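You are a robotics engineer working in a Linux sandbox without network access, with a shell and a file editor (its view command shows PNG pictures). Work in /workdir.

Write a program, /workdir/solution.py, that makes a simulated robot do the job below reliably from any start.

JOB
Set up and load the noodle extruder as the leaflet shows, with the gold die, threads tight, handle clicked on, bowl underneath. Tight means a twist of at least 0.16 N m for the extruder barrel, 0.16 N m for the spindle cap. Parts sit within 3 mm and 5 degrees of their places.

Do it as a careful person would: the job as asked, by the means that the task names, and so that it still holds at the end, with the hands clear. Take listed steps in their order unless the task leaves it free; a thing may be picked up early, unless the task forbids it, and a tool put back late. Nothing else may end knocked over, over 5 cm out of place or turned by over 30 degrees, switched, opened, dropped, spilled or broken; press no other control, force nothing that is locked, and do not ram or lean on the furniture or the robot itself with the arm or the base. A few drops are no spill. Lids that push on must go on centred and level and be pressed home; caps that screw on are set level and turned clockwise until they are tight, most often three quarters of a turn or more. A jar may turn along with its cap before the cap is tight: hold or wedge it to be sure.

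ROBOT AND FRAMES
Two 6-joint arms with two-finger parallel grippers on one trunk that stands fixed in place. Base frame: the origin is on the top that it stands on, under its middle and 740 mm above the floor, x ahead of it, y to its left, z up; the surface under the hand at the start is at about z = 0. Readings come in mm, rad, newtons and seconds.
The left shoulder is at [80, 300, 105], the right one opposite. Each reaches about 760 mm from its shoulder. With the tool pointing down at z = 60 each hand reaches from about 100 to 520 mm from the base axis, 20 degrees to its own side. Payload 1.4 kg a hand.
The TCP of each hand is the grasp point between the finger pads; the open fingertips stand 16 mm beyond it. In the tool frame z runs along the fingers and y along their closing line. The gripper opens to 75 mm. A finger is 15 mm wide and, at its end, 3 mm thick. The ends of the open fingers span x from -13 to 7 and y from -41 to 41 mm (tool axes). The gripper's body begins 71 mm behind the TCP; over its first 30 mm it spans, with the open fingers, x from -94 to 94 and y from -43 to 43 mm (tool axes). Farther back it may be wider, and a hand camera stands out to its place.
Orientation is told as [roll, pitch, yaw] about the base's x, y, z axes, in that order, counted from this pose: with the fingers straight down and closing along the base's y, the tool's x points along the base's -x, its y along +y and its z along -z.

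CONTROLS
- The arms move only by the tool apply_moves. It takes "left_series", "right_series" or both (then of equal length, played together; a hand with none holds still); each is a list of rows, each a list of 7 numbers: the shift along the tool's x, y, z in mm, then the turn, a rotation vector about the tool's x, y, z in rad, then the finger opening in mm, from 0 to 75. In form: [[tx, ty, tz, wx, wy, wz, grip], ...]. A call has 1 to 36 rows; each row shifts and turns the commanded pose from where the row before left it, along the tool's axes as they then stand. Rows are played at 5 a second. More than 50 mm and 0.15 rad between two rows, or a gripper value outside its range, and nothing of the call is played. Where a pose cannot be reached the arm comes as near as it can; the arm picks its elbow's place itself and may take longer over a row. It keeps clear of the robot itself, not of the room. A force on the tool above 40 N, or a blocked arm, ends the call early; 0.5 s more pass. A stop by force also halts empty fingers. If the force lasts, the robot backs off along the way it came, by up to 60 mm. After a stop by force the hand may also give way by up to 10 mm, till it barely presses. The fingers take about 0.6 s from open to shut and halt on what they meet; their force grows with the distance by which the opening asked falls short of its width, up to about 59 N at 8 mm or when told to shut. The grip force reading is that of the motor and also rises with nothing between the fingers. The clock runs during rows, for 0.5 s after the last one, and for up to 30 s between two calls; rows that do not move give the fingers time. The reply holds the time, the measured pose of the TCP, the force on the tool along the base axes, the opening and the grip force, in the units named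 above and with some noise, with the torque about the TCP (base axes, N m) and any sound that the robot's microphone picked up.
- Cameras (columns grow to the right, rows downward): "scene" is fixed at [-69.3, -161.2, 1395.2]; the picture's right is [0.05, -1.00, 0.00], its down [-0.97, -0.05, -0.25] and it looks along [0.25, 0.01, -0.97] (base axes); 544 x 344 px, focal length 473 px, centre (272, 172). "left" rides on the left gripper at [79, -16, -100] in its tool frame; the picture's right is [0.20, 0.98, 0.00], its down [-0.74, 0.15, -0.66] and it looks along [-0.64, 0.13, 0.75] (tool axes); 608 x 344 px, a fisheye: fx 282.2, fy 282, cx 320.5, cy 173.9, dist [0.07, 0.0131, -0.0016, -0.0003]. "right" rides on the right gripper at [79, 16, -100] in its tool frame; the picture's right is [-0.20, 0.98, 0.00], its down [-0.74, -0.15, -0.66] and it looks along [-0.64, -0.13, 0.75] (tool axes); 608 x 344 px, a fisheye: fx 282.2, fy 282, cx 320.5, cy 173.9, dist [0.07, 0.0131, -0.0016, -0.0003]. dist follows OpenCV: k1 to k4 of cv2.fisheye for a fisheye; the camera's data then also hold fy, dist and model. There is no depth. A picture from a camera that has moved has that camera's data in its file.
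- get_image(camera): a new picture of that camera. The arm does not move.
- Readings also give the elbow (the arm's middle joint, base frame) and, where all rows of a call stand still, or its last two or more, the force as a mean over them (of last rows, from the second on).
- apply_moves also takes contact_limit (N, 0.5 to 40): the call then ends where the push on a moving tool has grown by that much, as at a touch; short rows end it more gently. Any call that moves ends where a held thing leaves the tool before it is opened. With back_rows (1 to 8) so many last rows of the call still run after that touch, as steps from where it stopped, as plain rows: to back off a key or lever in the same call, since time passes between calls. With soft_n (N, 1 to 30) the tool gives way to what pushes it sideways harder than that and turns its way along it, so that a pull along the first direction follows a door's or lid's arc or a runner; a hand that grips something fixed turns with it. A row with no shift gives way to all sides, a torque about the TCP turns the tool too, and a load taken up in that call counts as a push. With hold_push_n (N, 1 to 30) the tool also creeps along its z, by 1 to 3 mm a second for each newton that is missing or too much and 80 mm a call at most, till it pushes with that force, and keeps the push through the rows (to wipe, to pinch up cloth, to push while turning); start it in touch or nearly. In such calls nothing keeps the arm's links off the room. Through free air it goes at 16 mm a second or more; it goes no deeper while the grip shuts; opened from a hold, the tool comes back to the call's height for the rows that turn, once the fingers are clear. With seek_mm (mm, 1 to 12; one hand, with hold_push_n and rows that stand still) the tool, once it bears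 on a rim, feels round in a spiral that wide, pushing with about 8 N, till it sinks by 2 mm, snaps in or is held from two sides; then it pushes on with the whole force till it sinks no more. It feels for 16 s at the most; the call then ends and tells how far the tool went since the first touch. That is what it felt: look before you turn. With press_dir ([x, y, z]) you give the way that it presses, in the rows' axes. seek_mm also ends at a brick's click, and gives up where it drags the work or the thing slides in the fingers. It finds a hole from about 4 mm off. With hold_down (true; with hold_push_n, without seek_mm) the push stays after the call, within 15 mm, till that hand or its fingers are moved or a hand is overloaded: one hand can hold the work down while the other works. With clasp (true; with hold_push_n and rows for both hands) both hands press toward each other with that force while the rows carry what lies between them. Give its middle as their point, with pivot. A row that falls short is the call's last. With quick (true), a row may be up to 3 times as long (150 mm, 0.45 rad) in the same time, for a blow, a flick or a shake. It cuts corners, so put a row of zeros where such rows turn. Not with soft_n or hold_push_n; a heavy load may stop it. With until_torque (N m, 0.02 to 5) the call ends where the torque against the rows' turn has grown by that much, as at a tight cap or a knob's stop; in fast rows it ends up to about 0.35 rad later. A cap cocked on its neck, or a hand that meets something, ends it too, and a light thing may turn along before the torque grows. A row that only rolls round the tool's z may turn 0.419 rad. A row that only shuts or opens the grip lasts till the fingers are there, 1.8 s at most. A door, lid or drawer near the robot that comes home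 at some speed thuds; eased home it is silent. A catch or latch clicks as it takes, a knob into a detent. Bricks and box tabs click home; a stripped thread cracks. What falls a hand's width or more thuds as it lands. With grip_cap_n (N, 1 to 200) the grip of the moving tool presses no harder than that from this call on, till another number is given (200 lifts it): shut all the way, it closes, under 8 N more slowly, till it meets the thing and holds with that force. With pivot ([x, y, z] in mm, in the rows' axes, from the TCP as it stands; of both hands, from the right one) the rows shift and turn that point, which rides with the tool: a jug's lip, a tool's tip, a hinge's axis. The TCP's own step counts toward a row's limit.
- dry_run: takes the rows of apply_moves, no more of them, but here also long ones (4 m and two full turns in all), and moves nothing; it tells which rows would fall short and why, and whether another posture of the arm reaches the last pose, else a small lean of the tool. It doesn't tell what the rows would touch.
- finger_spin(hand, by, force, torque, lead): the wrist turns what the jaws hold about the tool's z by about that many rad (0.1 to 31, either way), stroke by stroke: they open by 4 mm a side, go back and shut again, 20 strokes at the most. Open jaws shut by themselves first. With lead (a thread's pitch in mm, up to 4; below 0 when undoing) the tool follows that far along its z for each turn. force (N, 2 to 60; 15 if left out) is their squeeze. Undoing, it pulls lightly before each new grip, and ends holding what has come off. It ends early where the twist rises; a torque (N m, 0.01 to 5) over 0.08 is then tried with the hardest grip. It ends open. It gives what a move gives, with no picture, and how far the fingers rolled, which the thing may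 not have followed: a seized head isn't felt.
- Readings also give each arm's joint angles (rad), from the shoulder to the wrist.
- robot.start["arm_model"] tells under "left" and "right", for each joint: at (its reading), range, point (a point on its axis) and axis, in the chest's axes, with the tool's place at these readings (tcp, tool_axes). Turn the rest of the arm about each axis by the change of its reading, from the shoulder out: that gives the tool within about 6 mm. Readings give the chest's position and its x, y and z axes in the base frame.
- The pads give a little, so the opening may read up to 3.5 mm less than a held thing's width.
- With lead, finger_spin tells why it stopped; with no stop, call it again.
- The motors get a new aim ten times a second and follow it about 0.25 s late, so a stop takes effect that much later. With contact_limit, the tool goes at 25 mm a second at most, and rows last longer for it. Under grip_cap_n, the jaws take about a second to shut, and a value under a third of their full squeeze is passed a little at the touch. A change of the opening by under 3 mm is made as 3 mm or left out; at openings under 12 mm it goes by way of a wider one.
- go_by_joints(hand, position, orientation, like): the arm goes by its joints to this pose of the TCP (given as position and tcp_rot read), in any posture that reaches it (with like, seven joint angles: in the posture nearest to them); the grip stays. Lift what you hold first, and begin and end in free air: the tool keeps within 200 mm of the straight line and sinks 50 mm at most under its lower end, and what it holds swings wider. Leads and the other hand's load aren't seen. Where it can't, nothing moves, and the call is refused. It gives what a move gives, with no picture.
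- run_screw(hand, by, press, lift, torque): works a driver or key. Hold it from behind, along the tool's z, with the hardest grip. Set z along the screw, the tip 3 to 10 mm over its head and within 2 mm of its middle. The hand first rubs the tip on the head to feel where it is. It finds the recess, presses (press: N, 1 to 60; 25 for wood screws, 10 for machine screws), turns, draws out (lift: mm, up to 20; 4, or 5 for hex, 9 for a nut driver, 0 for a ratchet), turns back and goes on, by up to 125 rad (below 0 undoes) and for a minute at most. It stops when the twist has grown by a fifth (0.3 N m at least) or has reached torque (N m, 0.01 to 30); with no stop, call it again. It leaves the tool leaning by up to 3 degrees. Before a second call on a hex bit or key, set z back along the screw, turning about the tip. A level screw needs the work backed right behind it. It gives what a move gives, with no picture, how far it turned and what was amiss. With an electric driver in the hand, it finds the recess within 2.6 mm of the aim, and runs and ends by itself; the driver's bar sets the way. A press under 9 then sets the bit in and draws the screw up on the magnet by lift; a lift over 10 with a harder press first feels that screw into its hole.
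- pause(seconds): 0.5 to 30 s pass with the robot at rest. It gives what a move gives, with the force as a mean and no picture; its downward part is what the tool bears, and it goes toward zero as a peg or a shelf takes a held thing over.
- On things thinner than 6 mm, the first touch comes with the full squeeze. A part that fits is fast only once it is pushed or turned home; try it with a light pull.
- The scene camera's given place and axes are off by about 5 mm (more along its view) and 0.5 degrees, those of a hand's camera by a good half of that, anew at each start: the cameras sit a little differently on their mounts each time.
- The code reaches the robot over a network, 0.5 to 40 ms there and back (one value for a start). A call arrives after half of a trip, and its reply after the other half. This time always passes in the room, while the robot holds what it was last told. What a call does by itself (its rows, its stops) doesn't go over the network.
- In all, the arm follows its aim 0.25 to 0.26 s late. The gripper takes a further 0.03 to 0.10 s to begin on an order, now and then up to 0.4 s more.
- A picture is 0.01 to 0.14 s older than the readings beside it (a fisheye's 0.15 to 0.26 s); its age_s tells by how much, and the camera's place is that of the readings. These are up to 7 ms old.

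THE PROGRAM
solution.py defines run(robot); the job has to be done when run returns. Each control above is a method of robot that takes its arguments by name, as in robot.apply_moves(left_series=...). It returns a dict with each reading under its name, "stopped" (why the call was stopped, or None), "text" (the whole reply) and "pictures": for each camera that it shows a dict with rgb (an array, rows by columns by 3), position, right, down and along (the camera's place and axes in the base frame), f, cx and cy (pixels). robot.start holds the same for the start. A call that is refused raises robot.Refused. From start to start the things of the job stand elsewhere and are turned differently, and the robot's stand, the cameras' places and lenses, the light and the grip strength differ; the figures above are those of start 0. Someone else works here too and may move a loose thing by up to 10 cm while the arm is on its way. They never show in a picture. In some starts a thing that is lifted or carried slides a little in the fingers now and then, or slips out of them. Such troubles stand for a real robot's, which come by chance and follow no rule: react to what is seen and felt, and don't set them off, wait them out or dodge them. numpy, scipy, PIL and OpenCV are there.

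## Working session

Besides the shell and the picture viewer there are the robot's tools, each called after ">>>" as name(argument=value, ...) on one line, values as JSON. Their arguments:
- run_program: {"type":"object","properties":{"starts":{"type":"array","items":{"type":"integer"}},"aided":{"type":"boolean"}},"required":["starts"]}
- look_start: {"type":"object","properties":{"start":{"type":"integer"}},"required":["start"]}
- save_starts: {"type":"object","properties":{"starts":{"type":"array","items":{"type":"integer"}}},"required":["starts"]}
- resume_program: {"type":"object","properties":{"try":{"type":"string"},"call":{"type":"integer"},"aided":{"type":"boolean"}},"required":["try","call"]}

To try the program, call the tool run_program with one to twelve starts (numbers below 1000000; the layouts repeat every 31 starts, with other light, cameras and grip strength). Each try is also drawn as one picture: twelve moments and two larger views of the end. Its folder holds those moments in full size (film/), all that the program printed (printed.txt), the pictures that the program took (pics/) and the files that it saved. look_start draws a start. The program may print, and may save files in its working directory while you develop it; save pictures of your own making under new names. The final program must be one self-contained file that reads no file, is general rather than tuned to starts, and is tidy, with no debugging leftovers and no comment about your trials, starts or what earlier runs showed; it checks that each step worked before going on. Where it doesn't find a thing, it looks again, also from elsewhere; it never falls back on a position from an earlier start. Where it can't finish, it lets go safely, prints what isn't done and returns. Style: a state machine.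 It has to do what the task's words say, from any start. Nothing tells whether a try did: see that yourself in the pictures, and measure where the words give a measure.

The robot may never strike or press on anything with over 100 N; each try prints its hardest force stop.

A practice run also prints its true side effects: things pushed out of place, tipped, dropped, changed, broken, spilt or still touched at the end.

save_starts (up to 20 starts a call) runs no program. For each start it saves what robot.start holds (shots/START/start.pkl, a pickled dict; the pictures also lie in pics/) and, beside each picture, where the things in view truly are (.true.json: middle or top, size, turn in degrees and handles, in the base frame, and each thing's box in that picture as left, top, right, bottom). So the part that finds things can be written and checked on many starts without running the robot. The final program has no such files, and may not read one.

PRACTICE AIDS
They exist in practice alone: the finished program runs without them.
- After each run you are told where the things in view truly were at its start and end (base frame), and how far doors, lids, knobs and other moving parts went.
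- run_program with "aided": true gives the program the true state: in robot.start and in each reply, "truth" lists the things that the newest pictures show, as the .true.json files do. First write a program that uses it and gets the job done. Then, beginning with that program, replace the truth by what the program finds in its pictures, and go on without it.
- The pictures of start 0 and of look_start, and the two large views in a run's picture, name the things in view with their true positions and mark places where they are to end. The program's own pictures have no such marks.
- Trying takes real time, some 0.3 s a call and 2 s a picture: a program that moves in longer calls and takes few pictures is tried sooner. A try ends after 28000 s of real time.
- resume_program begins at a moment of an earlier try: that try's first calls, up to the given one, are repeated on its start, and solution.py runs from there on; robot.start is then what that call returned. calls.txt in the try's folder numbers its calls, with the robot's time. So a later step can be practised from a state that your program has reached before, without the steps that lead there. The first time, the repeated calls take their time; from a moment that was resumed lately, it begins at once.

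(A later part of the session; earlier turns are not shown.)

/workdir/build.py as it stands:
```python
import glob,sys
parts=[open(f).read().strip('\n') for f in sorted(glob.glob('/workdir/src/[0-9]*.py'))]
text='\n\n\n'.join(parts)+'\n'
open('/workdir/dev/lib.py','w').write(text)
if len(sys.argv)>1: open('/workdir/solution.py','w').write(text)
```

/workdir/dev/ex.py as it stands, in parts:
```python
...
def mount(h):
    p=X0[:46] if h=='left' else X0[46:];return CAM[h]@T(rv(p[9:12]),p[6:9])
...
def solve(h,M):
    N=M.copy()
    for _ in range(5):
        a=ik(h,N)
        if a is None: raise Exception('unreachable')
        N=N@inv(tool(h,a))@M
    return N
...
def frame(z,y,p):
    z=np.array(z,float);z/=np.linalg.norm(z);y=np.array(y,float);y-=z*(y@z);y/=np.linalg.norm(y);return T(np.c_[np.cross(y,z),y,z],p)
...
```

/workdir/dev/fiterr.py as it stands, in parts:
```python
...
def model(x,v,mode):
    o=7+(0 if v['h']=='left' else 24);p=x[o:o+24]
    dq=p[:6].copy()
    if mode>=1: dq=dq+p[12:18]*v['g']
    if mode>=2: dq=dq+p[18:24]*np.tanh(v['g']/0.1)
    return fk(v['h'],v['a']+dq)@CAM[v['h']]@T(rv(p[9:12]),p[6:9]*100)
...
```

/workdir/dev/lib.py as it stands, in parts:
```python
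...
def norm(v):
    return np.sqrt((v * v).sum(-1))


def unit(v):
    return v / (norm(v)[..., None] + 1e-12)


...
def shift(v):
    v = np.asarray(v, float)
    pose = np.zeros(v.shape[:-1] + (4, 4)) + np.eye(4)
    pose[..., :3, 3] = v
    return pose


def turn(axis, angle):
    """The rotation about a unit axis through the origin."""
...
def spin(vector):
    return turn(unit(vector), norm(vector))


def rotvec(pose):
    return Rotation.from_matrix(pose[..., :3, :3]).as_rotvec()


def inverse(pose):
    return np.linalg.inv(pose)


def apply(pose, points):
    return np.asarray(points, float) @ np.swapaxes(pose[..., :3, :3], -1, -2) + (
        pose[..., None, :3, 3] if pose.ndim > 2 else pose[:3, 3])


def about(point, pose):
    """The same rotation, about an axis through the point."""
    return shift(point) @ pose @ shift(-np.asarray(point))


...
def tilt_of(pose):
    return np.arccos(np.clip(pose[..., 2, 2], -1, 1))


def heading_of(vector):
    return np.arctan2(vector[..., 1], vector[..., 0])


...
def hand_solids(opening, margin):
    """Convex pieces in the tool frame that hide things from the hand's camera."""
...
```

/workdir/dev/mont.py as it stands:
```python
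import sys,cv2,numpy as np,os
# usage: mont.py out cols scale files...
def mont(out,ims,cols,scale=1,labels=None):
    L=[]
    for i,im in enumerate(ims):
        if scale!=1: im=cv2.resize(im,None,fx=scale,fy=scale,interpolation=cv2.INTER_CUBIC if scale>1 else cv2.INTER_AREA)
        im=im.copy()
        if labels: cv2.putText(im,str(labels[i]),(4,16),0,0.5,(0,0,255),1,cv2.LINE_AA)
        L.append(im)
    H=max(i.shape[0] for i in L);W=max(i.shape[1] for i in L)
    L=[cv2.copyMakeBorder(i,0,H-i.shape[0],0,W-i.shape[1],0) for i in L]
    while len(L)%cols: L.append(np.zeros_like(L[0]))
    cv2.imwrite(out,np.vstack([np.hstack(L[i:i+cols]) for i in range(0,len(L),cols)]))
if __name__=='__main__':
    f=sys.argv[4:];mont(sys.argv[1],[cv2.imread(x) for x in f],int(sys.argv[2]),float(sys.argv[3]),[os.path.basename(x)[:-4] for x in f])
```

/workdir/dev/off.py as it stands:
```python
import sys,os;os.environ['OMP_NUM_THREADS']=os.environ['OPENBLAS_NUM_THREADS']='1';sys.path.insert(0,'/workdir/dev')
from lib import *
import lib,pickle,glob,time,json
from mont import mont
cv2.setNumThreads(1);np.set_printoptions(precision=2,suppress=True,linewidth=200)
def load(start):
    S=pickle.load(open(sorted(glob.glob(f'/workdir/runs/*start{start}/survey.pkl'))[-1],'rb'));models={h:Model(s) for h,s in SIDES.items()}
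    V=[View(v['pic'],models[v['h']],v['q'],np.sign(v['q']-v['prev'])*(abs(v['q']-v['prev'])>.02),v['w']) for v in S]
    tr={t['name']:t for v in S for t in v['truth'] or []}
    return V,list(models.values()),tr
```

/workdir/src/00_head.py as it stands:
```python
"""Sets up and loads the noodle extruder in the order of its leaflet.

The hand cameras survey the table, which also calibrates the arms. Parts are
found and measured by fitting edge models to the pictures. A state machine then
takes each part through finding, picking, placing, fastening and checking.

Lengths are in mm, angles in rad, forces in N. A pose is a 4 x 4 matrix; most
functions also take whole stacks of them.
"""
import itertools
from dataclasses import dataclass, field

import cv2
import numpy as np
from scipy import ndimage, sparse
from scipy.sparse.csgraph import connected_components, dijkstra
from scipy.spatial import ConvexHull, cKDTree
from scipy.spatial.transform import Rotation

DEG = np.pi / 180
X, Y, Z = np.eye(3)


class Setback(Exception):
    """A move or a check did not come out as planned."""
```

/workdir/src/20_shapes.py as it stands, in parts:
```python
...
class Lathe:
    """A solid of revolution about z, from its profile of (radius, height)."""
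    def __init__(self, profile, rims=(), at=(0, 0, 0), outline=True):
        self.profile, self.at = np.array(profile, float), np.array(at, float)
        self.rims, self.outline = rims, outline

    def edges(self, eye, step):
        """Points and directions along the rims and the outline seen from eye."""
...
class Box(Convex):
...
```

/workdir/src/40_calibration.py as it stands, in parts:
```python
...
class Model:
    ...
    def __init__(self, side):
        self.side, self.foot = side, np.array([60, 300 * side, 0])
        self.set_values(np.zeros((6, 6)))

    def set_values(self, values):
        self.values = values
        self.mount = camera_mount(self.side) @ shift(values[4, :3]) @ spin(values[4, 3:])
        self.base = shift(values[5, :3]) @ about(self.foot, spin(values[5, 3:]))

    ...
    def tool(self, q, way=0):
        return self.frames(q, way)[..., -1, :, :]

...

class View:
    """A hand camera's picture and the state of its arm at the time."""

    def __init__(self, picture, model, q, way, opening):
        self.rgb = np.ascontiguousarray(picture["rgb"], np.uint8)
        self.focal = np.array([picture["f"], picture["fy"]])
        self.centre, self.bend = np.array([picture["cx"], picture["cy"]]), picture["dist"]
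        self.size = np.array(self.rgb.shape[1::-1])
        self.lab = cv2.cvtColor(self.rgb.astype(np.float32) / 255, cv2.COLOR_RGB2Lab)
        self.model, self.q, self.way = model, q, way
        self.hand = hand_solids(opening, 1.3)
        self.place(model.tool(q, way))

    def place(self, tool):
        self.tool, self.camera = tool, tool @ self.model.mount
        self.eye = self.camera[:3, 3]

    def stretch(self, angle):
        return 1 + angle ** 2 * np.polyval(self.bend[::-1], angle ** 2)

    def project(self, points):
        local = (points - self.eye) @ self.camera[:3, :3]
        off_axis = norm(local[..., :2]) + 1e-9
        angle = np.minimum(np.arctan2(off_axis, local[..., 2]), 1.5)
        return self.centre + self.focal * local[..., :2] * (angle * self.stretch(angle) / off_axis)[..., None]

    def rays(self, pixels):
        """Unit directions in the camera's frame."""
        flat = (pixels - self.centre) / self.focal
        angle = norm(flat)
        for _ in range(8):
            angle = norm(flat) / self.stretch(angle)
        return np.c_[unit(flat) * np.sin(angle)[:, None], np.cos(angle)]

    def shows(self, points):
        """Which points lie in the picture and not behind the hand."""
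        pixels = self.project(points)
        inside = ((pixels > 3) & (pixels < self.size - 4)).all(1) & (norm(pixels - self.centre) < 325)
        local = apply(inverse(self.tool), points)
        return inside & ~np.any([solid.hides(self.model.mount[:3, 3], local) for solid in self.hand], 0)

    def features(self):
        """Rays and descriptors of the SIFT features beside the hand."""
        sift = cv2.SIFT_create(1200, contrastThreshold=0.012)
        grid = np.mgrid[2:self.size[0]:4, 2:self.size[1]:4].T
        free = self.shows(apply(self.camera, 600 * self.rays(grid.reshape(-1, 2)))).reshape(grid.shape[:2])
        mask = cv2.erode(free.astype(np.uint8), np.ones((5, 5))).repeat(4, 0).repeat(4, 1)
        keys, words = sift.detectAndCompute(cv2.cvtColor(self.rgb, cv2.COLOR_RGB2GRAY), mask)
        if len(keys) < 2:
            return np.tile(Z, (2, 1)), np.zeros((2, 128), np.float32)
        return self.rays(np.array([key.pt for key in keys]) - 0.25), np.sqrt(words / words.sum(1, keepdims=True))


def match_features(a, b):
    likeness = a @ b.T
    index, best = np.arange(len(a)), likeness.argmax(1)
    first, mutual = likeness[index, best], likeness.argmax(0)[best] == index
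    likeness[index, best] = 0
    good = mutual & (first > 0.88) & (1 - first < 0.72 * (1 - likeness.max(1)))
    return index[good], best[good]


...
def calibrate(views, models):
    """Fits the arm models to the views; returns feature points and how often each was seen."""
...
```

View /workdir/view/a.png

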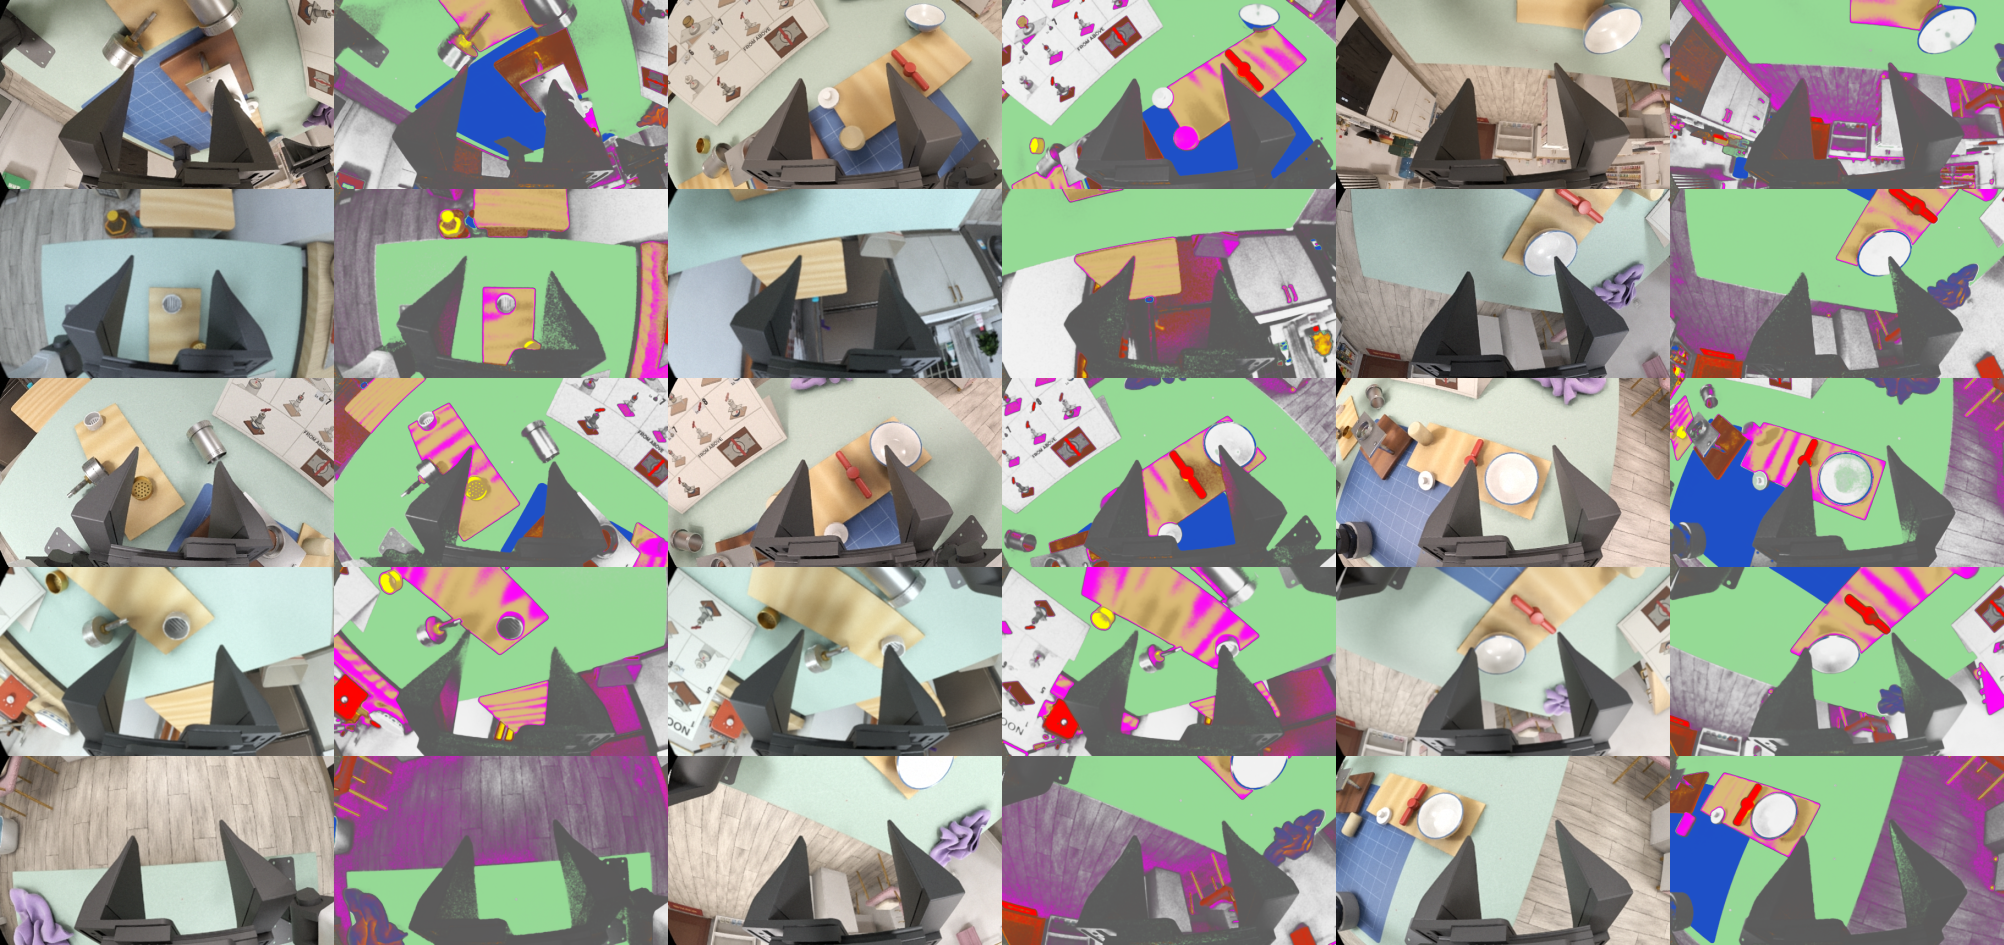

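```bash
cd /workdir; python3 - <<'E'
import re
s=open('src/40_calibration.py').read()
a=s.index('class View:');b=s.index('def match_features')
view='''class View:
    """A hand camera's picture and the state of its arm at the time."""

    def __init__(self, picture, model, q, way, opening):
        self.rgb = np.ascontiguousarray(picture["rgb"], np.uint8)
        self.focal = np.array([picture["f"], picture["fy"]])
        self.centre, self.bend = np.array([picture["cx"], picture["cy"]]), picture["dist"]
        self.size = np.array(self.rgb.shape[1::-1])
        self.model, self.q, self.way = model, q, way
        self.hand = hand_solids(opening, 1.3)
        self.place(model.tool(q, way))

    def place(self, tool):
        self.tool, self.camera = tool, tool @ self.model.mount
        self.eye = self.camera[:3, 3]

    def stretch(self, angle):
        return 1 + angle ** 2 * np.polyval(self.bend[::-1], angle ** 2)

    def project(self, points):
        local = (points - self.eye) @ self.camera[:3, :3]
        off_axis = norm(local[..., :2]) + 1e-9
        angle = np.minimum(np.arctan2(off_axis, local[..., 2]), 1.5)
        return self.centre + self.focal * local[..., :2] * (angle * self.stretch(angle) / off_axis)[..., None]

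    def rays(self, pixels):
        """Unit directions in the camera's frame."""
        flat = (pixels - self.centre) / self.focal
        angle = norm(flat)
        for _ in range(8):
            angle = norm(flat) / self.stretch(angle)
        return np.c_[unit(flat) * np.sin(angle)[:, None], np.cos(angle)]

    def sample(self, image, points):
        """The values of an image of this view at the points; zero outside of it."""
        pixels = self.project(points)
        column, row = np.moveaxis(np.clip(pixels + 0.5, 0, self.size - 1).astype(int), -1, 0)
        values = image[row, column]
        values[((pixels < 0) | (pixels > self.size - 1)).any(-1)] = 0
        return values

    def shows(self, points):
        """Which points lie in the picture and not behind the hand."""
        pixels = self.project(points)
        inside = ((pixels > 3) & (pixels < self.size - 4)).all(1) & (norm(pixels - self.centre) < 325)
        local = apply(inverse(self.tool), points)
        return inside & ~np.any([solid.hides(self.model.mount[:3, 3], local) for solid in self.hand], 0)

    @cached_property
    def free(self):
        """The mask of the pixels that look past the hand."""
        grid = np.mgrid[2:self.size[0]:4, 2:self.size[1]:4].T
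        free = self.shows(apply(self.camera, 600 * self.rays(grid.reshape(-1, 2)))).reshape(grid.shape[:2])
        return free.astype(np.uint8).repeat(4, 0).repeat(4, 1)

    @cached_property
    def lab(self):
        return cv2.cvtColor(self.rgb.astype(np.float32) / 255, cv2.COLOR_RGB2Lab) * np.float32([1, 1.5, 1.5])

    @cached_property
    def tint(self):
        """Logarithms of red over green, blue over green, and green."""
        red, green, blue = cv2.split(np.log(cv2.GaussianBlur(self.rgb.astype(np.float32), (0, 0), 0.8) + 6))
        return np.dstack([red - green, blue - green, green])

    @cached_property
    def grain(self):
        """Nearby edges as complex numbers whose angle is twice that of their normal."""
        smooth = cv2.GaussianBlur(self.lab, (0, 0), 0.8)
        slope = cv2.Sobel(smooth, -1, 1, 0, scale=1 / 8) + 1j * cv2.Sobel(smooth, -1, 0, 1, scale=1 / 8)
        grain = (slope * slope).sum(-1)
        grain = ndimage.gaussian_filter(self.free * grain / (np.abs(grain) + 3), 2.0)
        return (grain / (np.abs(grain) + 0.4)).astype(np.complex64)

    def features(self):
        """Rays and descriptors of the SIFT features beside the hand."""
        sift = cv2.SIFT_create(1200, contrastThreshold=0.012)
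        keys, words = sift.detectAndCompute(cv2.cvtColor(self.rgb, cv2.COLOR_RGB2GRAY),
                                            cv2.erode(self.free, np.ones((17, 17))))
        if len(keys) < 2:
            return np.tile(Z, (2, 1)), np.zeros((2, 128), np.float32)
        return self.rays(np.array([key.pt for key in keys]) - 0.25), np.sqrt(words / words.sum(1, keepdims=True))


'''
s=s[:a]+view+s[b:]
s=s.replace('''        self.set_values(np.zeros((6, 6)))
''','''        self.set_values(np.zeros((6, 6)))
        self.table_tint = np.zeros(3)
''')
open('src/40_calibration.py','w').write(s)
h=open('src/00_head.py').read().replace('from dataclasses import dataclass, field\n','from dataclasses import dataclass, field, replace\nfrom functools import cached_property\n')
open('src/00_head.py','w').write(h)
E
cat > src/50_parts.py <<'E'
# --------------------------------------------------------------------- parts

@dataclass(eq=False)
class Part:
    """A thing's shape in its own frame (z up when assembled), and where it is believed to be."""
    name: str
    shapes: list
    colours: tuple
    centre: float         # height of the middle of its bulk
    radius: float         # of its bulk
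    rests: tuple          # tilts (degrees) at which it may lie about
    round: bool = True
    pose: np.ndarray = None

    @property
    def middle(self):
        return apply(self.pose, self.centre * Z)

    def at(self, pose):
        return replace(self, pose=pose)

    def distance(self, points):
        local = apply(inverse(self.pose), points)
        return np.min([shape.distance(local) for shape in self.shapes], 0)

    def hides(self, eye, points):
        back = inverse(self.pose)
        eye, points = apply(back, eye), apply(back, points)
        return np.any([shape.hides(eye, points) for shape in self.shapes], 0)

    def edges(self, eye, step):
        """Points and directions along the edges that can be seen from the eye."""
        own_eye = apply(inverse(self.pose), eye)
        points, along = map(np.vstack, zip(*(shape.edges(own_eye, step) for shape in self.shapes)))
        seen = ~np.any([shape.hides(own_eye, points) for shape in self.shapes], 0)
        return apply(self.pose, points[seen]), along[seen] @ self.pose[:3, :3].T


def make_parts():
    def die():
        return [Lathe([(0, 0), (22, 0), (22, 22), (20.5, 22), (20.5, 3), (0, 3)], (1, 2, 3))]

    stand = [Box([-90, -75, 0], [90, 65, 15]), Box([-80, -34, 76], [80, 34, 81.4]),
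             Lathe([(26.4, 81.4), (26.4, 93), (22.95, 93), (22.95, 81.4), (17.8, 81.4)], (1, 2, 4)),
             Lathe([(5, 15), (5, 76)], at=(70, 0, 0)), Lathe([(5, 15), (5, 76)], at=(-70, 0, 0))]
    barrel = [Lathe([(27.4, 15), (27.4, 0), (30.3, 0), (30.3, 15), (22.6, 15)], (1, 2, 3)),
              Lathe([(24.75, 15), (24.75, 78), (22.6, 78), (22.6, 15)], (1, 2))]
    cap = [Lathe([(0, 23), (26, 23), (26, 0), (29, 0), (29, 26.5), (0, 26.5)], (2, 3, 4)),
           Lathe([(9.5, 26.5), (9.5, 36), (0, 36)], (1,)),
           Lathe([(4.5, 36), (4.5, 80), (3.3, 80), (3.3, 92), (0, 92)], (3,))]
    dough = [Lathe([(0, 0), (17, 0), (19, 2), (19, 60), (17, 62), (0, 62)], (2, 3))]
    piston = [Lathe([(0, 0), (22, 0), (22, 9.5), (0, 9.5)], (1, 2)), Lathe([(7.5, 9.5), (7.5, 24), (0, 24)], (1,))]
    handle = [Lathe([(0, 0), (12, 0), (12, 22), (0, 22)], (1, 2)),
              Box([10, -6.5, 7.5], [55, 6.5, 19]), Box([-55, -6.5, 7.5], [-10, 6.5, 19])]
    bowl = [Lathe([(0, 0), (22, 0), (31, 7), (39, 14), (44, 21), (48, 29), (50, 37), (47.5, 37), (37, 17), (0, 6)],
                  (6, 7))]
    metal = ("steel", "white")
    return {part.name: part for part in (
        Part("stand", stand, ("brown",), 10, 60, (0,), round=False),
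        Part("gold die", die(), ("gold",), 11, 17, (0, 15, 90, 180)),
        Part("slotted die", die(), metal, 11, 17, (0, 15)),
        Part("barrel", barrel, metal, 39, 25, (0, 95, 180)),
        Part("dough", dough, ("dough",), 31, 18, (0, 90)),
        Part("piston", piston, ("white",), 7, 16, (0, 15, 90, 135)),
        Part("cap", cap, metal, 14, 22, (0, 75, 92, 108)),
        Part("handle", handle, ("red",), 12, 11, (0,), round=False),
        Part("bowl", bowl, ("white",), 24, 36, (0, 13)))}
E
cat > src/55_vision.py <<'E'
# ---------------------------------------------------- finding and measuring

# Mean and spread of the tints, taken against that of the table in the same camera.
COLOURS = {"table": ((-0.01, 0, -0.1), (0.03, 0.03, 0.4)), "mat": ((-0.12, 0.32, -0.35), (0.08, 0.1, 0.4)),
           "wood": ((0.21, -0.22, -0.05), (0.04, 0.05, 0.25)), "shaded wood": ((0.3, -0.38, -0.5), (0.06, 0.09, 0.3)),
           "brown": ((0.37, -0.16, -0.55), (0.08, 0.07, 0.35)), "gold": ((0.42, -0.8, -0.95), (0.12, 0.25, 0.4)),
           "dough": ((0.16, -0.13, -0.15), (0.03, 0.04, 0.25)), "white": ((0.09, 0.04, 0.05), (0.025, 0.03, 0.2)),
           "steel": ((0.1, 0.01, -0.5), (0.04, 0.06, 0.5)), "red": ((0.8, -0.08, -0.7), (0.2, 0.12, 0.4))}
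WORKSPACE = np.array([[0, -640], [560, 720]])
BOARD = 8.0


def learn_table_tint(model, views):
    ground = np.mgrid[150:450:10, 0:600:10, 0:1].reshape(3, -1).T * [1, model.side, 1]
    tints = np.vstack([v.sample(v.tint, ground[v.shows(ground)]) for v in views if v.model is model])
    model.table_tint = np.median(tints[(tints[:, 0] < -0.01) & (np.abs(tints[:, 1] + 0.05) < 0.15)], 0)


def colour_share(view, points, colours):
    """How likely the picture has one of the colours at each point."""
    tint = view.sample(view.tint, points) - view.model.table_tint
    odds = {name: (1 + norm((tint - mean) / spread) ** 2 / 6) ** -4.5 / np.prod(spread) ** 0.7
            for name, (mean, spread) in COLOURS.items()}
    return sum(odds[name] for name in colours) / sum(odds.values())


def visible_edges(view, part, blockers, spacing):
    """Edge points of the part that the view shows, their pixels and their normals in the picture."""
    points, along = part.edges(view.eye, spacing * norm(part.middle - view.eye) / view.focal[0])
    seen = view.shows(points)
    for other in blockers:
        seen &= ~other.hides(view.eye, points)
    points, pixels = points[seen], view.project(points[seen])
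    return points, pixels, unit(view.project(points + 0.1 * along[seen]) - pixels) @ [[0, 1], [-1, 0]]


def nearest_edges(view, pixels, normals, reach):
    """How far along each normal the likeliest edge lies, and how clear it is (0 to 1)."""
    steps = np.arange(-int(2 * reach) - 3, int(2 * reach) + 4) / 2
    beside = np.array([-1.5, 0, 1.5])[:, None] * (normals @ [[0, 1], [-1, 0]])[:, None, None]
    grid = pixels[:, None, None] + steps[:, None, None] * normals[:, None, None] + beside
    colour = cv2.remap(view.lab, grid.astype(np.float32).reshape(len(pixels), -1, 2), None, cv2.INTER_CUBIC,
                       borderMode=cv2.BORDER_REPLICATE).reshape(len(pixels), len(steps), 3, 3)
    slope = norm((colour[:, 2:] - colour[:, :-2]).mean(2))
    crossing = norm(colour[:, 2:-2, 0] - colour[:, 2:-2, 2]) / 3
    before, here, after, steps = slope[:, :-2], slope[:, 1:-1], slope[:, 2:], steps[2:-2]
    clear = np.maximum(here - crossing, 0) * ((here >= before) & (here > after))
    best = np.arange(len(pixels)), (clear / (clear + 4) * np.exp(-0.5 * (steps / (0.6 * reach)) ** 2)).argmax(1)
    fraction = 0.25 * (before - after)[best] / np.minimum((before - 2 * here + after)[best], -1e-6)
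    return steps[best[1]] + np.clip(fraction, -0.25, 0.25), clear[best] ** 2 / (clear[best] ** 2 + 6)


def misfit(pose, prior, point):
    """The shift of the point and the turn that lead from the prior to the pose."""
    change = pose @ inverse(prior)
    return np.r_[apply(change, point) - point, rotvec(change)]


def fit_edges(parts, spreads, views, slacks, reaches, blockers=()):
    """Moves the parts, and the views within their slack, till their edges match the pictures.

    A spread is (mm, degrees), a slack is in mm. Returns for each part the share
    of its edge points that found an edge, and the number of these points.
    """
    starts = [part.pose for part in parts] + [view.tool for view in views]
    pivots = [part.middle for part in parts] + [view.eye for view in views]
    spreads = list(spreads) + [(slack + 1e-3, slack / 4 + 1e-3) for slack in slacks]
    prior = (np.repeat(np.array(spreads) * [1, DEG], 3, 1).ravel()) ** -2.0
    poses = list(starts)
    for reach in reaches:
        normal = np.diag(prior)
        gradient = -prior * np.concatenate([misfit(*each) for each in zip(poses, starts, pivots)])
        centres = [apply(pose @ inverse(start), pivot) for pose, start, pivot in zip(poses, starts, pivots)]
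        hits, counts = np.zeros(len(parts)), np.zeros(len(parts))
        for (i, part), (j, view) in itertools.product(enumerate(parts), enumerate(views, len(parts))):
            others = [other for other in parts if other is not part] + list(blockers)
            points, pixels, normals = visible_edges(view, part, others, 3 if reach < 4 else 4)
            if len(points) < 4:
                continue
            offset, clear = nearest_edges(view, pixels, normals, reach)
            rate = np.stack([((view.project(points + 0.1 * axis) - pixels) * normals).sum(1) * 10
                             for axis in np.eye(3)], 1)
            slope = np.c_[rate, np.cross(points - centres[i], rate), -rate, -np.cross(points - centres[j], rate)]
            weight = clear / (1 + (offset / (0.3 * reach)) ** 2) / max(1, reach / 2) ** 2
            index = np.r_[6 * i:6 * i + 6, 6 * j:6 * j + 6]
            normal[np.ix_(index, index)] += slope.T @ (slope * weight[:, None])
            gradient[index] += slope.T @ (weight * offset)
            hits[i] += (clear * np.exp(-(offset / 1.1) ** 2)).sum()
            counts[i] += len(points)
        steps = np.linalg.solve(normal, gradient).reshape(-1, 6)
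        poses = [shift(step[:3]) @ about(centre, spin(step[3:])) @ pose
                 for step, centre, pose in zip(steps, centres, poses)]
        for part, pose in zip(parts, poses):
            part.pose = pose
        for view, pose in zip(views, poses[len(parts):]):
            view.place(pose)
    return hits / (counts + 10), counts


def best_views(views, point, count, blockers=()):
    """The nearest views that show the surroundings of the point."""
    around = point + np.vstack([np.eye(3), -np.eye(3)]) * 15

    def worth(view):
        seen = view.shows(around)
        for other in blockers:
            seen &= ~other.hides(view.eye, around)
        return seen.mean() / norm(point - view.eye)

    ranked = sorted(((worth(view), i) for i, view in enumerate(views)), reverse=True)
    return [views[i] for value, i in ranked[:count] if value > max(0.3 * ranked[0][0], 5e-4)]


def resting_poses(part):
    """The ways in which the part may lie on a level top at z = 0, with its middle over the origin."""
    corners, poses = np.vstack([shape.corners for shape in part.shapes]), []
    for tilt in part.rests:
        lying = turn(Y, tilt * DEG) @ shift(-part.centre * Z)
        lying = shift(-apply(lying, corners)[:, 2].min() * Z) @ lying
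        count = 24 if not part.round else 1 if tilt % 180 == 0 else 6 if tilt < 30 else 18
        poses.extend(turn(Z, np.arange(count) * 2 * np.pi / count) @ lying)
    return np.array(poses)


def coloured_spots(part, views, region, count):
    """Places where the views agree on a patch of the part's colour and size."""
    x, y = (np.arange(low, high, 8.0) for low, high in region.T)
    ground = np.stack(np.meshgrid(x, y, [BOARD / 2], indexing="ij"), -1)[:, :, 0]
    heights = apply(resting_poses(part), part.centre * Z[None])[:, 0, 2]
    contrast = np.zeros(ground.shape[:2])
    for height in {round(h / 12) * 12 for h in heights}:
        share, seen = np.zeros((2,) + ground.shape[:2])
        for view in views:
            points = ground + height * Z
            weight = view.sample(view.free, points) * (300 / norm(points - view.eye)) ** 2
            share[weight > 0] += weight[weight > 0] * colour_share(view, points[weight > 0], part.colours)
            seen += weight
        inner, outer = (ndimage.gaussian_filter(share, s * part.radius / 8)
                        / (ndimage.gaussian_filter(seen, s * part.radius / 8) + 0.3) for s in (0.5, 1.6))
        contrast = np.maximum(contrast, inner - 0.8 * outer)
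    peaks = (contrast == ndimage.maximum_filter(contrast, 5)) & (contrast > max(0.04, 0.3 * contrast.max()))
    return ground[peaks][np.argsort(-contrast[peaks])[:count]] * [1, 1, 0]


def rough_poses(part, spot, views, count):
    """The resting poses near the spot whose edges line up best with the pictures."""
    span = np.arange(-4, 5) * max(3.5, part.radius / 9)
    offsets = np.array(list(itertools.product(span, span, (0, BOARD))))
    ranked = []
    for pose in shift(spot) @ resting_poses(part):
        score, total = np.zeros(len(offsets)), 5
        for view in views:
            points, _, normals = visible_edges(view, part.at(pose), (), 7)
            grain = view.sample(view.grain, points + offsets[:, None])
            score += (grain @ (normals @ [1, -1j]) ** 2).real
            total += len(points)
        ranked.append((score.max() / total, shift(offsets[score.argmax()]) @ pose))
    return sorted(ranked, key=lambda each: -each[0])[:count]


def colour_match(part, views):
    inside = apply(part.pose, part.centre * Z + part.radius * 0.6 * np.vstack([np.eye(3), -np.eye(3)]) * [1, 1, 0.3])
    shares = np.concatenate([colour_share(view, inside[view.shows(inside)], part.colours) for view in views])
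    return shares.sum() / (len(shares) + 1)


def search(part, views, region, blockers=()):
    """Fitted guesses at the part's pose within the region, as (merit, part), the best first."""
    guesses, found = [], []
    for spot in coloured_spots(part, views, region, 6):
        near = best_views(views, spot + 25 * Z, 4, blockers)
        guesses += [(score * (0.25 + colour_match(part.at(pose), near)), pose)
                    for score, pose in rough_poses(part, spot, near, 4) if near]
    for _, pose in sorted(guesses, key=lambda each: -each[0])[:8]:
        guess = part.at(pose)
        near = [copy(view) for view in best_views(views, guess.middle, 6, blockers)]
        if near:
            support = fit_edges([guess], [(8, 12)], near, [1.0] * len(near), (8, 6, 5, 4, 3, 2.5, 2, 2), blockers)[0][0]
            found.append((support * min(1, 0.4 + 1.5 * colour_match(guess, near)), guess))
    return sorted(found, key=lambda each: -each[0])
E
python3 - <<'E'
s=open('/workdir/src/20_shapes.py').read()
s=s.replace('''        self.rims, self.outline = rims, outline
''','''        self.rims, self.outline = rims, outline
        self.corners = apply(turn(Z, np.arange(16) * np.pi / 8), self.profile @ [X, Z]).reshape(-1, 3) + self.at
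''')
open('/workdir/src/20_shapes.py','w').write(s)
h=open('/workdir/src/00_head.py').read().replace('from dataclasses','from copy import copy\nfrom dataclasses')
open('/workdir/src/00_head.py','w').write(h)
E
python3 build.py; cat >> dev/off.py <<'E'
NAMES={'stand':'noodle extruder stand','gold die':'round hole die','slotted die':'slotted die','barrel':'extruder barrel','dough':'buckwheat dough roll','piston':'extruder piston','cap':'spindle cap','handle':'spindle handle','bowl':'blue noodle bowl'}
MID={'stand':[0,-5,46.5],'gold die':[0,0,11],'slotted die':[0,0,11],'barrel':[0,0,39],'dough':[0,0,31],'piston':[0,0,12],'cap':[0,0,46],'handle':[0,0,11],'bowl':[0,0,18.5]}
def calibrated(s):
    f=f'/tmp/cal2_{s}.pkl'
    if not os.path.exists(f):
        V,M,tr=load(s);P,n=calibrate(V,M)
        for m in M: learn_table_tint(m,V)
        for v in V: v.__dict__.pop('tint',0)
        pickle.dump((V,M,tr,P,n),open(f,'wb'))
    return pickle.load(open(f,'rb'))
def overlay(v,parts,size=300,spacing=3,blockers=(),pad=10):
    U=np.vstack([visible_edges(v,p,[o for o in parts if o is not p]+list(blockers),spacing)[1] for p in parts])
    if not len(U): U=np.array([[0,0],[600,340.]])
    lo=np.clip(U.min(0)-pad,0,[590,330]).astype(int);hi=np.clip(U.max(0)+pad,lo+8,[608,344]).astype(int);z=size/max(hi-lo)
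    im=cv2.resize(v.rgb[lo[1]:hi[1],lo[0]:hi[0],::-1],None,fx=z,fy=z,interpolation=cv2.INTER_CUBIC)
    for u in (U-lo+.5)*z-.5: cv2.circle(im,(int(u[0]*8),int(u[1]*8)),8,(255,0,255),-1,cv2.LINE_AA,3)
    return im[::-1,::-1]
E
cat > dev/t6.py <<'E'
from off import *
for s in sys.argv[1:]:
    V,M,tr,P,n=calibrated(s);parts=make_parts();bl=[];print('start',s)
    for name,p in parts.items():
        t=time.time();F=search(p,V,WORKSPACE,bl);T=tr.get(NAMES[name])
        if not F or not T: print(name,'none');continue
        if name=='stand': bl=[F[0][1]]
        E=[apply(g.pose,MID[name])-T['centre'] for m,g in F];wrong=[m for (m,g),e in zip(F,E) if norm(e-E[0])>4]
        print(f'  {name:12s} {F[0][0]:.2f} other {max(wrong+[0]):.2f} n{len(F)-len(wrong)} err',E[0].round(1),'tilt %.0f/%d'%(tilt_of(F[0][1].pose)/DEG,T['tilt']),'t%.1f'%(time.time()-t), '' if name not in('stand','handle') else 'yaw %.1f/%d'%(heading_of(F[0][1].pose[:3,0])/DEG,T['yaw']))
E
python3 dev/t6.py 37 38 39 > /tmp/o1 & python3 dev/t6.py 40 41 42 > /tmp/o2; wait; cat /tmp/o1 /tmp/o2
```

```text
start 37
  stand        0.39 other 0.29 n1 err [-9.3  2.6 -3.5] tilt 2/0 t4.2 yaw 75.2/-105
  gold die     0.75 other 0.00 n4 err [-6.7  4.8 -3.2] tilt 175/0 t1.0 
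  slotted die  0.81 other 0.49 n4 err [-7.1  4.6 -1.1] tilt 1/0 t1.9 
  barrel       0.69 other 0.27 n1 err [-7.6  4.5 -3.3] tilt 94/95 t2.9 
  dough        0.62 other 0.27 n1 err [-6.4  4.4 -5.9] tilt 1/0 t0.9 
  piston       0.77 other 0.63 n4 err [-7.5  4.  -2. ] tilt 15/16 t3.0 
  cap          0.29 other 0.27 n1 err [-149.5 -117.9  -20.4] tilt 108/90 t5.4 
  handle       0.25 other 0.20 n2 err [-53.9  -0.2  -8.4] tilt 4/0 t1.8 yaw 11.9/-92
  bowl         0.92 other 0.22 n4 err [-7.7  3.4 -5.1] tilt 1/0 t2.0 
start 38
  stand        0.31 other 0.26 n1 err [-12.   56.2  -0.5] tilt 3/0 t3.0 yaw -72.1/-75
  gold die     0.52 other 0.00 n4 err [-7.  13.7 -4. ] tilt 0/0 t1.0 
  slotted die  0.72 other 0.49 n4 err [-19.    8.6   1.9] tilt 0/0 t1.8 
  barrel       0.59 other 0.23 n1 err [-13.4   4.7   2. ] tilt 93/95 t3.1 
  dough        0.60 other 0.25 n1 err [ 9.6 11.  -4.2] tilt 1/0 t1.9 
  piston       0.67 other 0.50 n1 err [13.4 13.1 -4.2] tilt 1/0 t2.9 
  cap          0.49 other 0.29 n1 err [-16.2  19.5  -0.6] tilt 108/112 t5.3 
  handle       0.65 other 0.26 n4 err [19.1 11.2 -7.7] tilt 2/0 t1.9 yaw 2.7/-90
  bowl         0.83 other 0.20 n4 err [21.   8.9 -5.7] tilt 0/0 t1.8 
start 39
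  stand        0.36 other 0.33 n1 err [-9.5 -3.8  4.7] tilt 1/0 t3.4 yaw 89.7/-90
  gold die     0.79 other 0.00 n4 err [-4.2 -5.3 -7.1] tilt 175/0 t1.0 
  slotted die  0.79 other 0.51 n4 err [-3.3 -2.5 -2.5] tilt 1/0 t1.8 
  barrel       0.68 other 0.23 n2 err [-7.7 -3.  -3.5] tilt 94/95 t3.2 
  dough        0.50 other 0.25 n1 err [-12.3  -1.9   0.9] tilt 3/0 t1.6 
  piston       0.77 other 0.60 n4 err [-11.1  -1.7  -0.8] tilt 14/15 t3.0 
  cap          0.28 other 0.23 n1 err [-101.2 -282.3   -5.3] tilt 109/105 t5.6 
  handle       0.77 other 0.25 n4 err [-10.6  -1.9  -7.3] tilt 1/0 t2.0 yaw 3.4/-86
  bowl         0.78 other 0.20 n4 err [-15.   -4.8  -3.5] tilt 14/13 t1.9 
start 40
  stand        0.22 other 0.22 n1 err [-65.5 -20.9   8. ] tilt 1/0 t4.6 yaw 90.6/-89
  gold die     0.55 other 0.00 n4 err [ -5.   -0.8 -10. ] tilt 1/0 t1.0 
  slotted die  0.61 other 0.51 n4 err [-8.4 -0.4 -2. ] tilt 5/0 t1.8 
  barrel       0.50 other 0.17 n1 err [-8.1  0.1 -0.6] tilt 95/95 t3.1 
  dough        0.56 other 0.27 n1 err [-7.8 -0.1 -5. ] tilt 1/0 t2.1 
  piston       0.70 other 0.25 n4 err [-8.9 -0.1  1.5] tilt 2/0 t3.1 
  cap          0.34 other 0.25 n1 err [-9.7 -0.4 -4. ] tilt 90/90 t5.8 
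  handle       0.66 other 0.23 n4 err [-7.4 -0.4 -7.8] tilt 2/0 t2.0 yaw -0.2/-90
  bowl         0.86 other 0.15 n4 err [-8.9 -0.8 -4.1] tilt 1/0 t1.8 
start 41
  stand        0.24 other 0.18 n2 err [  2.1 -13.    5.4] tilt 1/0 t3.3 yaw 102.8/-77
  gold die     0.80 other 0.00 n4 err [  3.2   5.4 -10.7] tilt 24/21 t1.0 
  slotted die  0.76 other 0.54 n4 err [ 2.1  4.  -7.1] tilt 5/0 t1.7 
  barrel       0.66 other 0.31 n1 err [ 1.8  2.5 -0.7] tilt 96/95 t2.9 
  dough        0.60 other 0.37 n4 err [-0.8  2.7 -2.6] tilt 90/90 t1.5 
  piston       0.75 other 0.60 n4 err [ 1.2  2.3 -3.1] tilt 1/0 t2.7 
  cap          0.52 other 0.26 n1 err [-0.2  1.7 -4.2] tilt 88/90 t5.2 
  handle       0.71 other 0.22 n4 err [ 2.5  2.7 -9.6] tilt 3/0 t1.9 yaw 176.8/-93
  bowl         0.88 other 0.21 n4 err [ 1.3  1.6 -5.6] tilt 1/0 t1.8 
start 42
  stand        0.20 other 0.19 n1 err [23.7 48.9 -3.8] tilt 1/0 t4.9 yaw -99.5/-97
  gold die     0.31 other 0.00 n8 err [16.2 -1.7 -7.5] tilt 163/19 t2.4 
  slotted die  0.61 other 0.52 n4 err [16.6 -1.5 -6.7] tilt 6/0 t1.6 
  barrel       0.50 other 0.23 n2 err [14.1 -1.3 -4.9] tilt 95/95 t2.9 
  dough        0.60 other 0.00 n8 err [16.2 -1.6 -1.7] tilt 86/90 t1.9 
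  piston       0.71 other 0.58 n2 err [14.2 -1.9 -5.9] tilt 0/0 t2.7 
  cap          0.26 other 0.23 n1 err [-372.5 -113.4    4.1] tilt 91/111 t5.0 
  handle       0.49 other 0.25 n2 err [12.3 -0.8 -3.4] tilt 6/0 t1.5 yaw -179.3/-90
  bowl         0.90 other 0.17 n4 err [13.3 -1.7 -5.5] tilt 1/0 t1.7 
```

```bash
cd /workdir; cat > dev/t7.py <<'E'
from off import *
out=[]
for s,off in (('37',[-7,4,-3]),('40',[-8,0,-3]),('41',[1,2,-4])):
    V,M,tr,P,n=calibrated(s);parts=make_parts();T=tr[NAMES['stand']]
    p=parts['stand'].at(shift(np.array(T['centre'])+off)@turn(Z,T['yaw']*DEG)@shift([0,5,-46.5]))
    vs=[copy(v) for v in best_views(V,p.middle+50*Z,8)]
    print(fit_edges([p],[(8,12)],vs,[1.]*len(vs),(8,6,5,4,3,2.5,2,2)),apply(p.pose,MID['stand'])-T['centre'],tilt_of(p.pose)/DEG)
    out+=[overlay(v,[p],480) for v in vs[:4]]
mont('view/a.png',out,4)
E
python3 dev/t7.py
```

```text
(array([0.74]), array([3142.])) [-6.95  3.87 -3.75] 1.121721540815457
(array([0.71]), array([3273.])) [-8.21  0.1  -4.2 ] 1.149047620617112
(array([0.7]), array([2935.])) [ 2.55  3.02 -6.48] 1.1142113454374478
```

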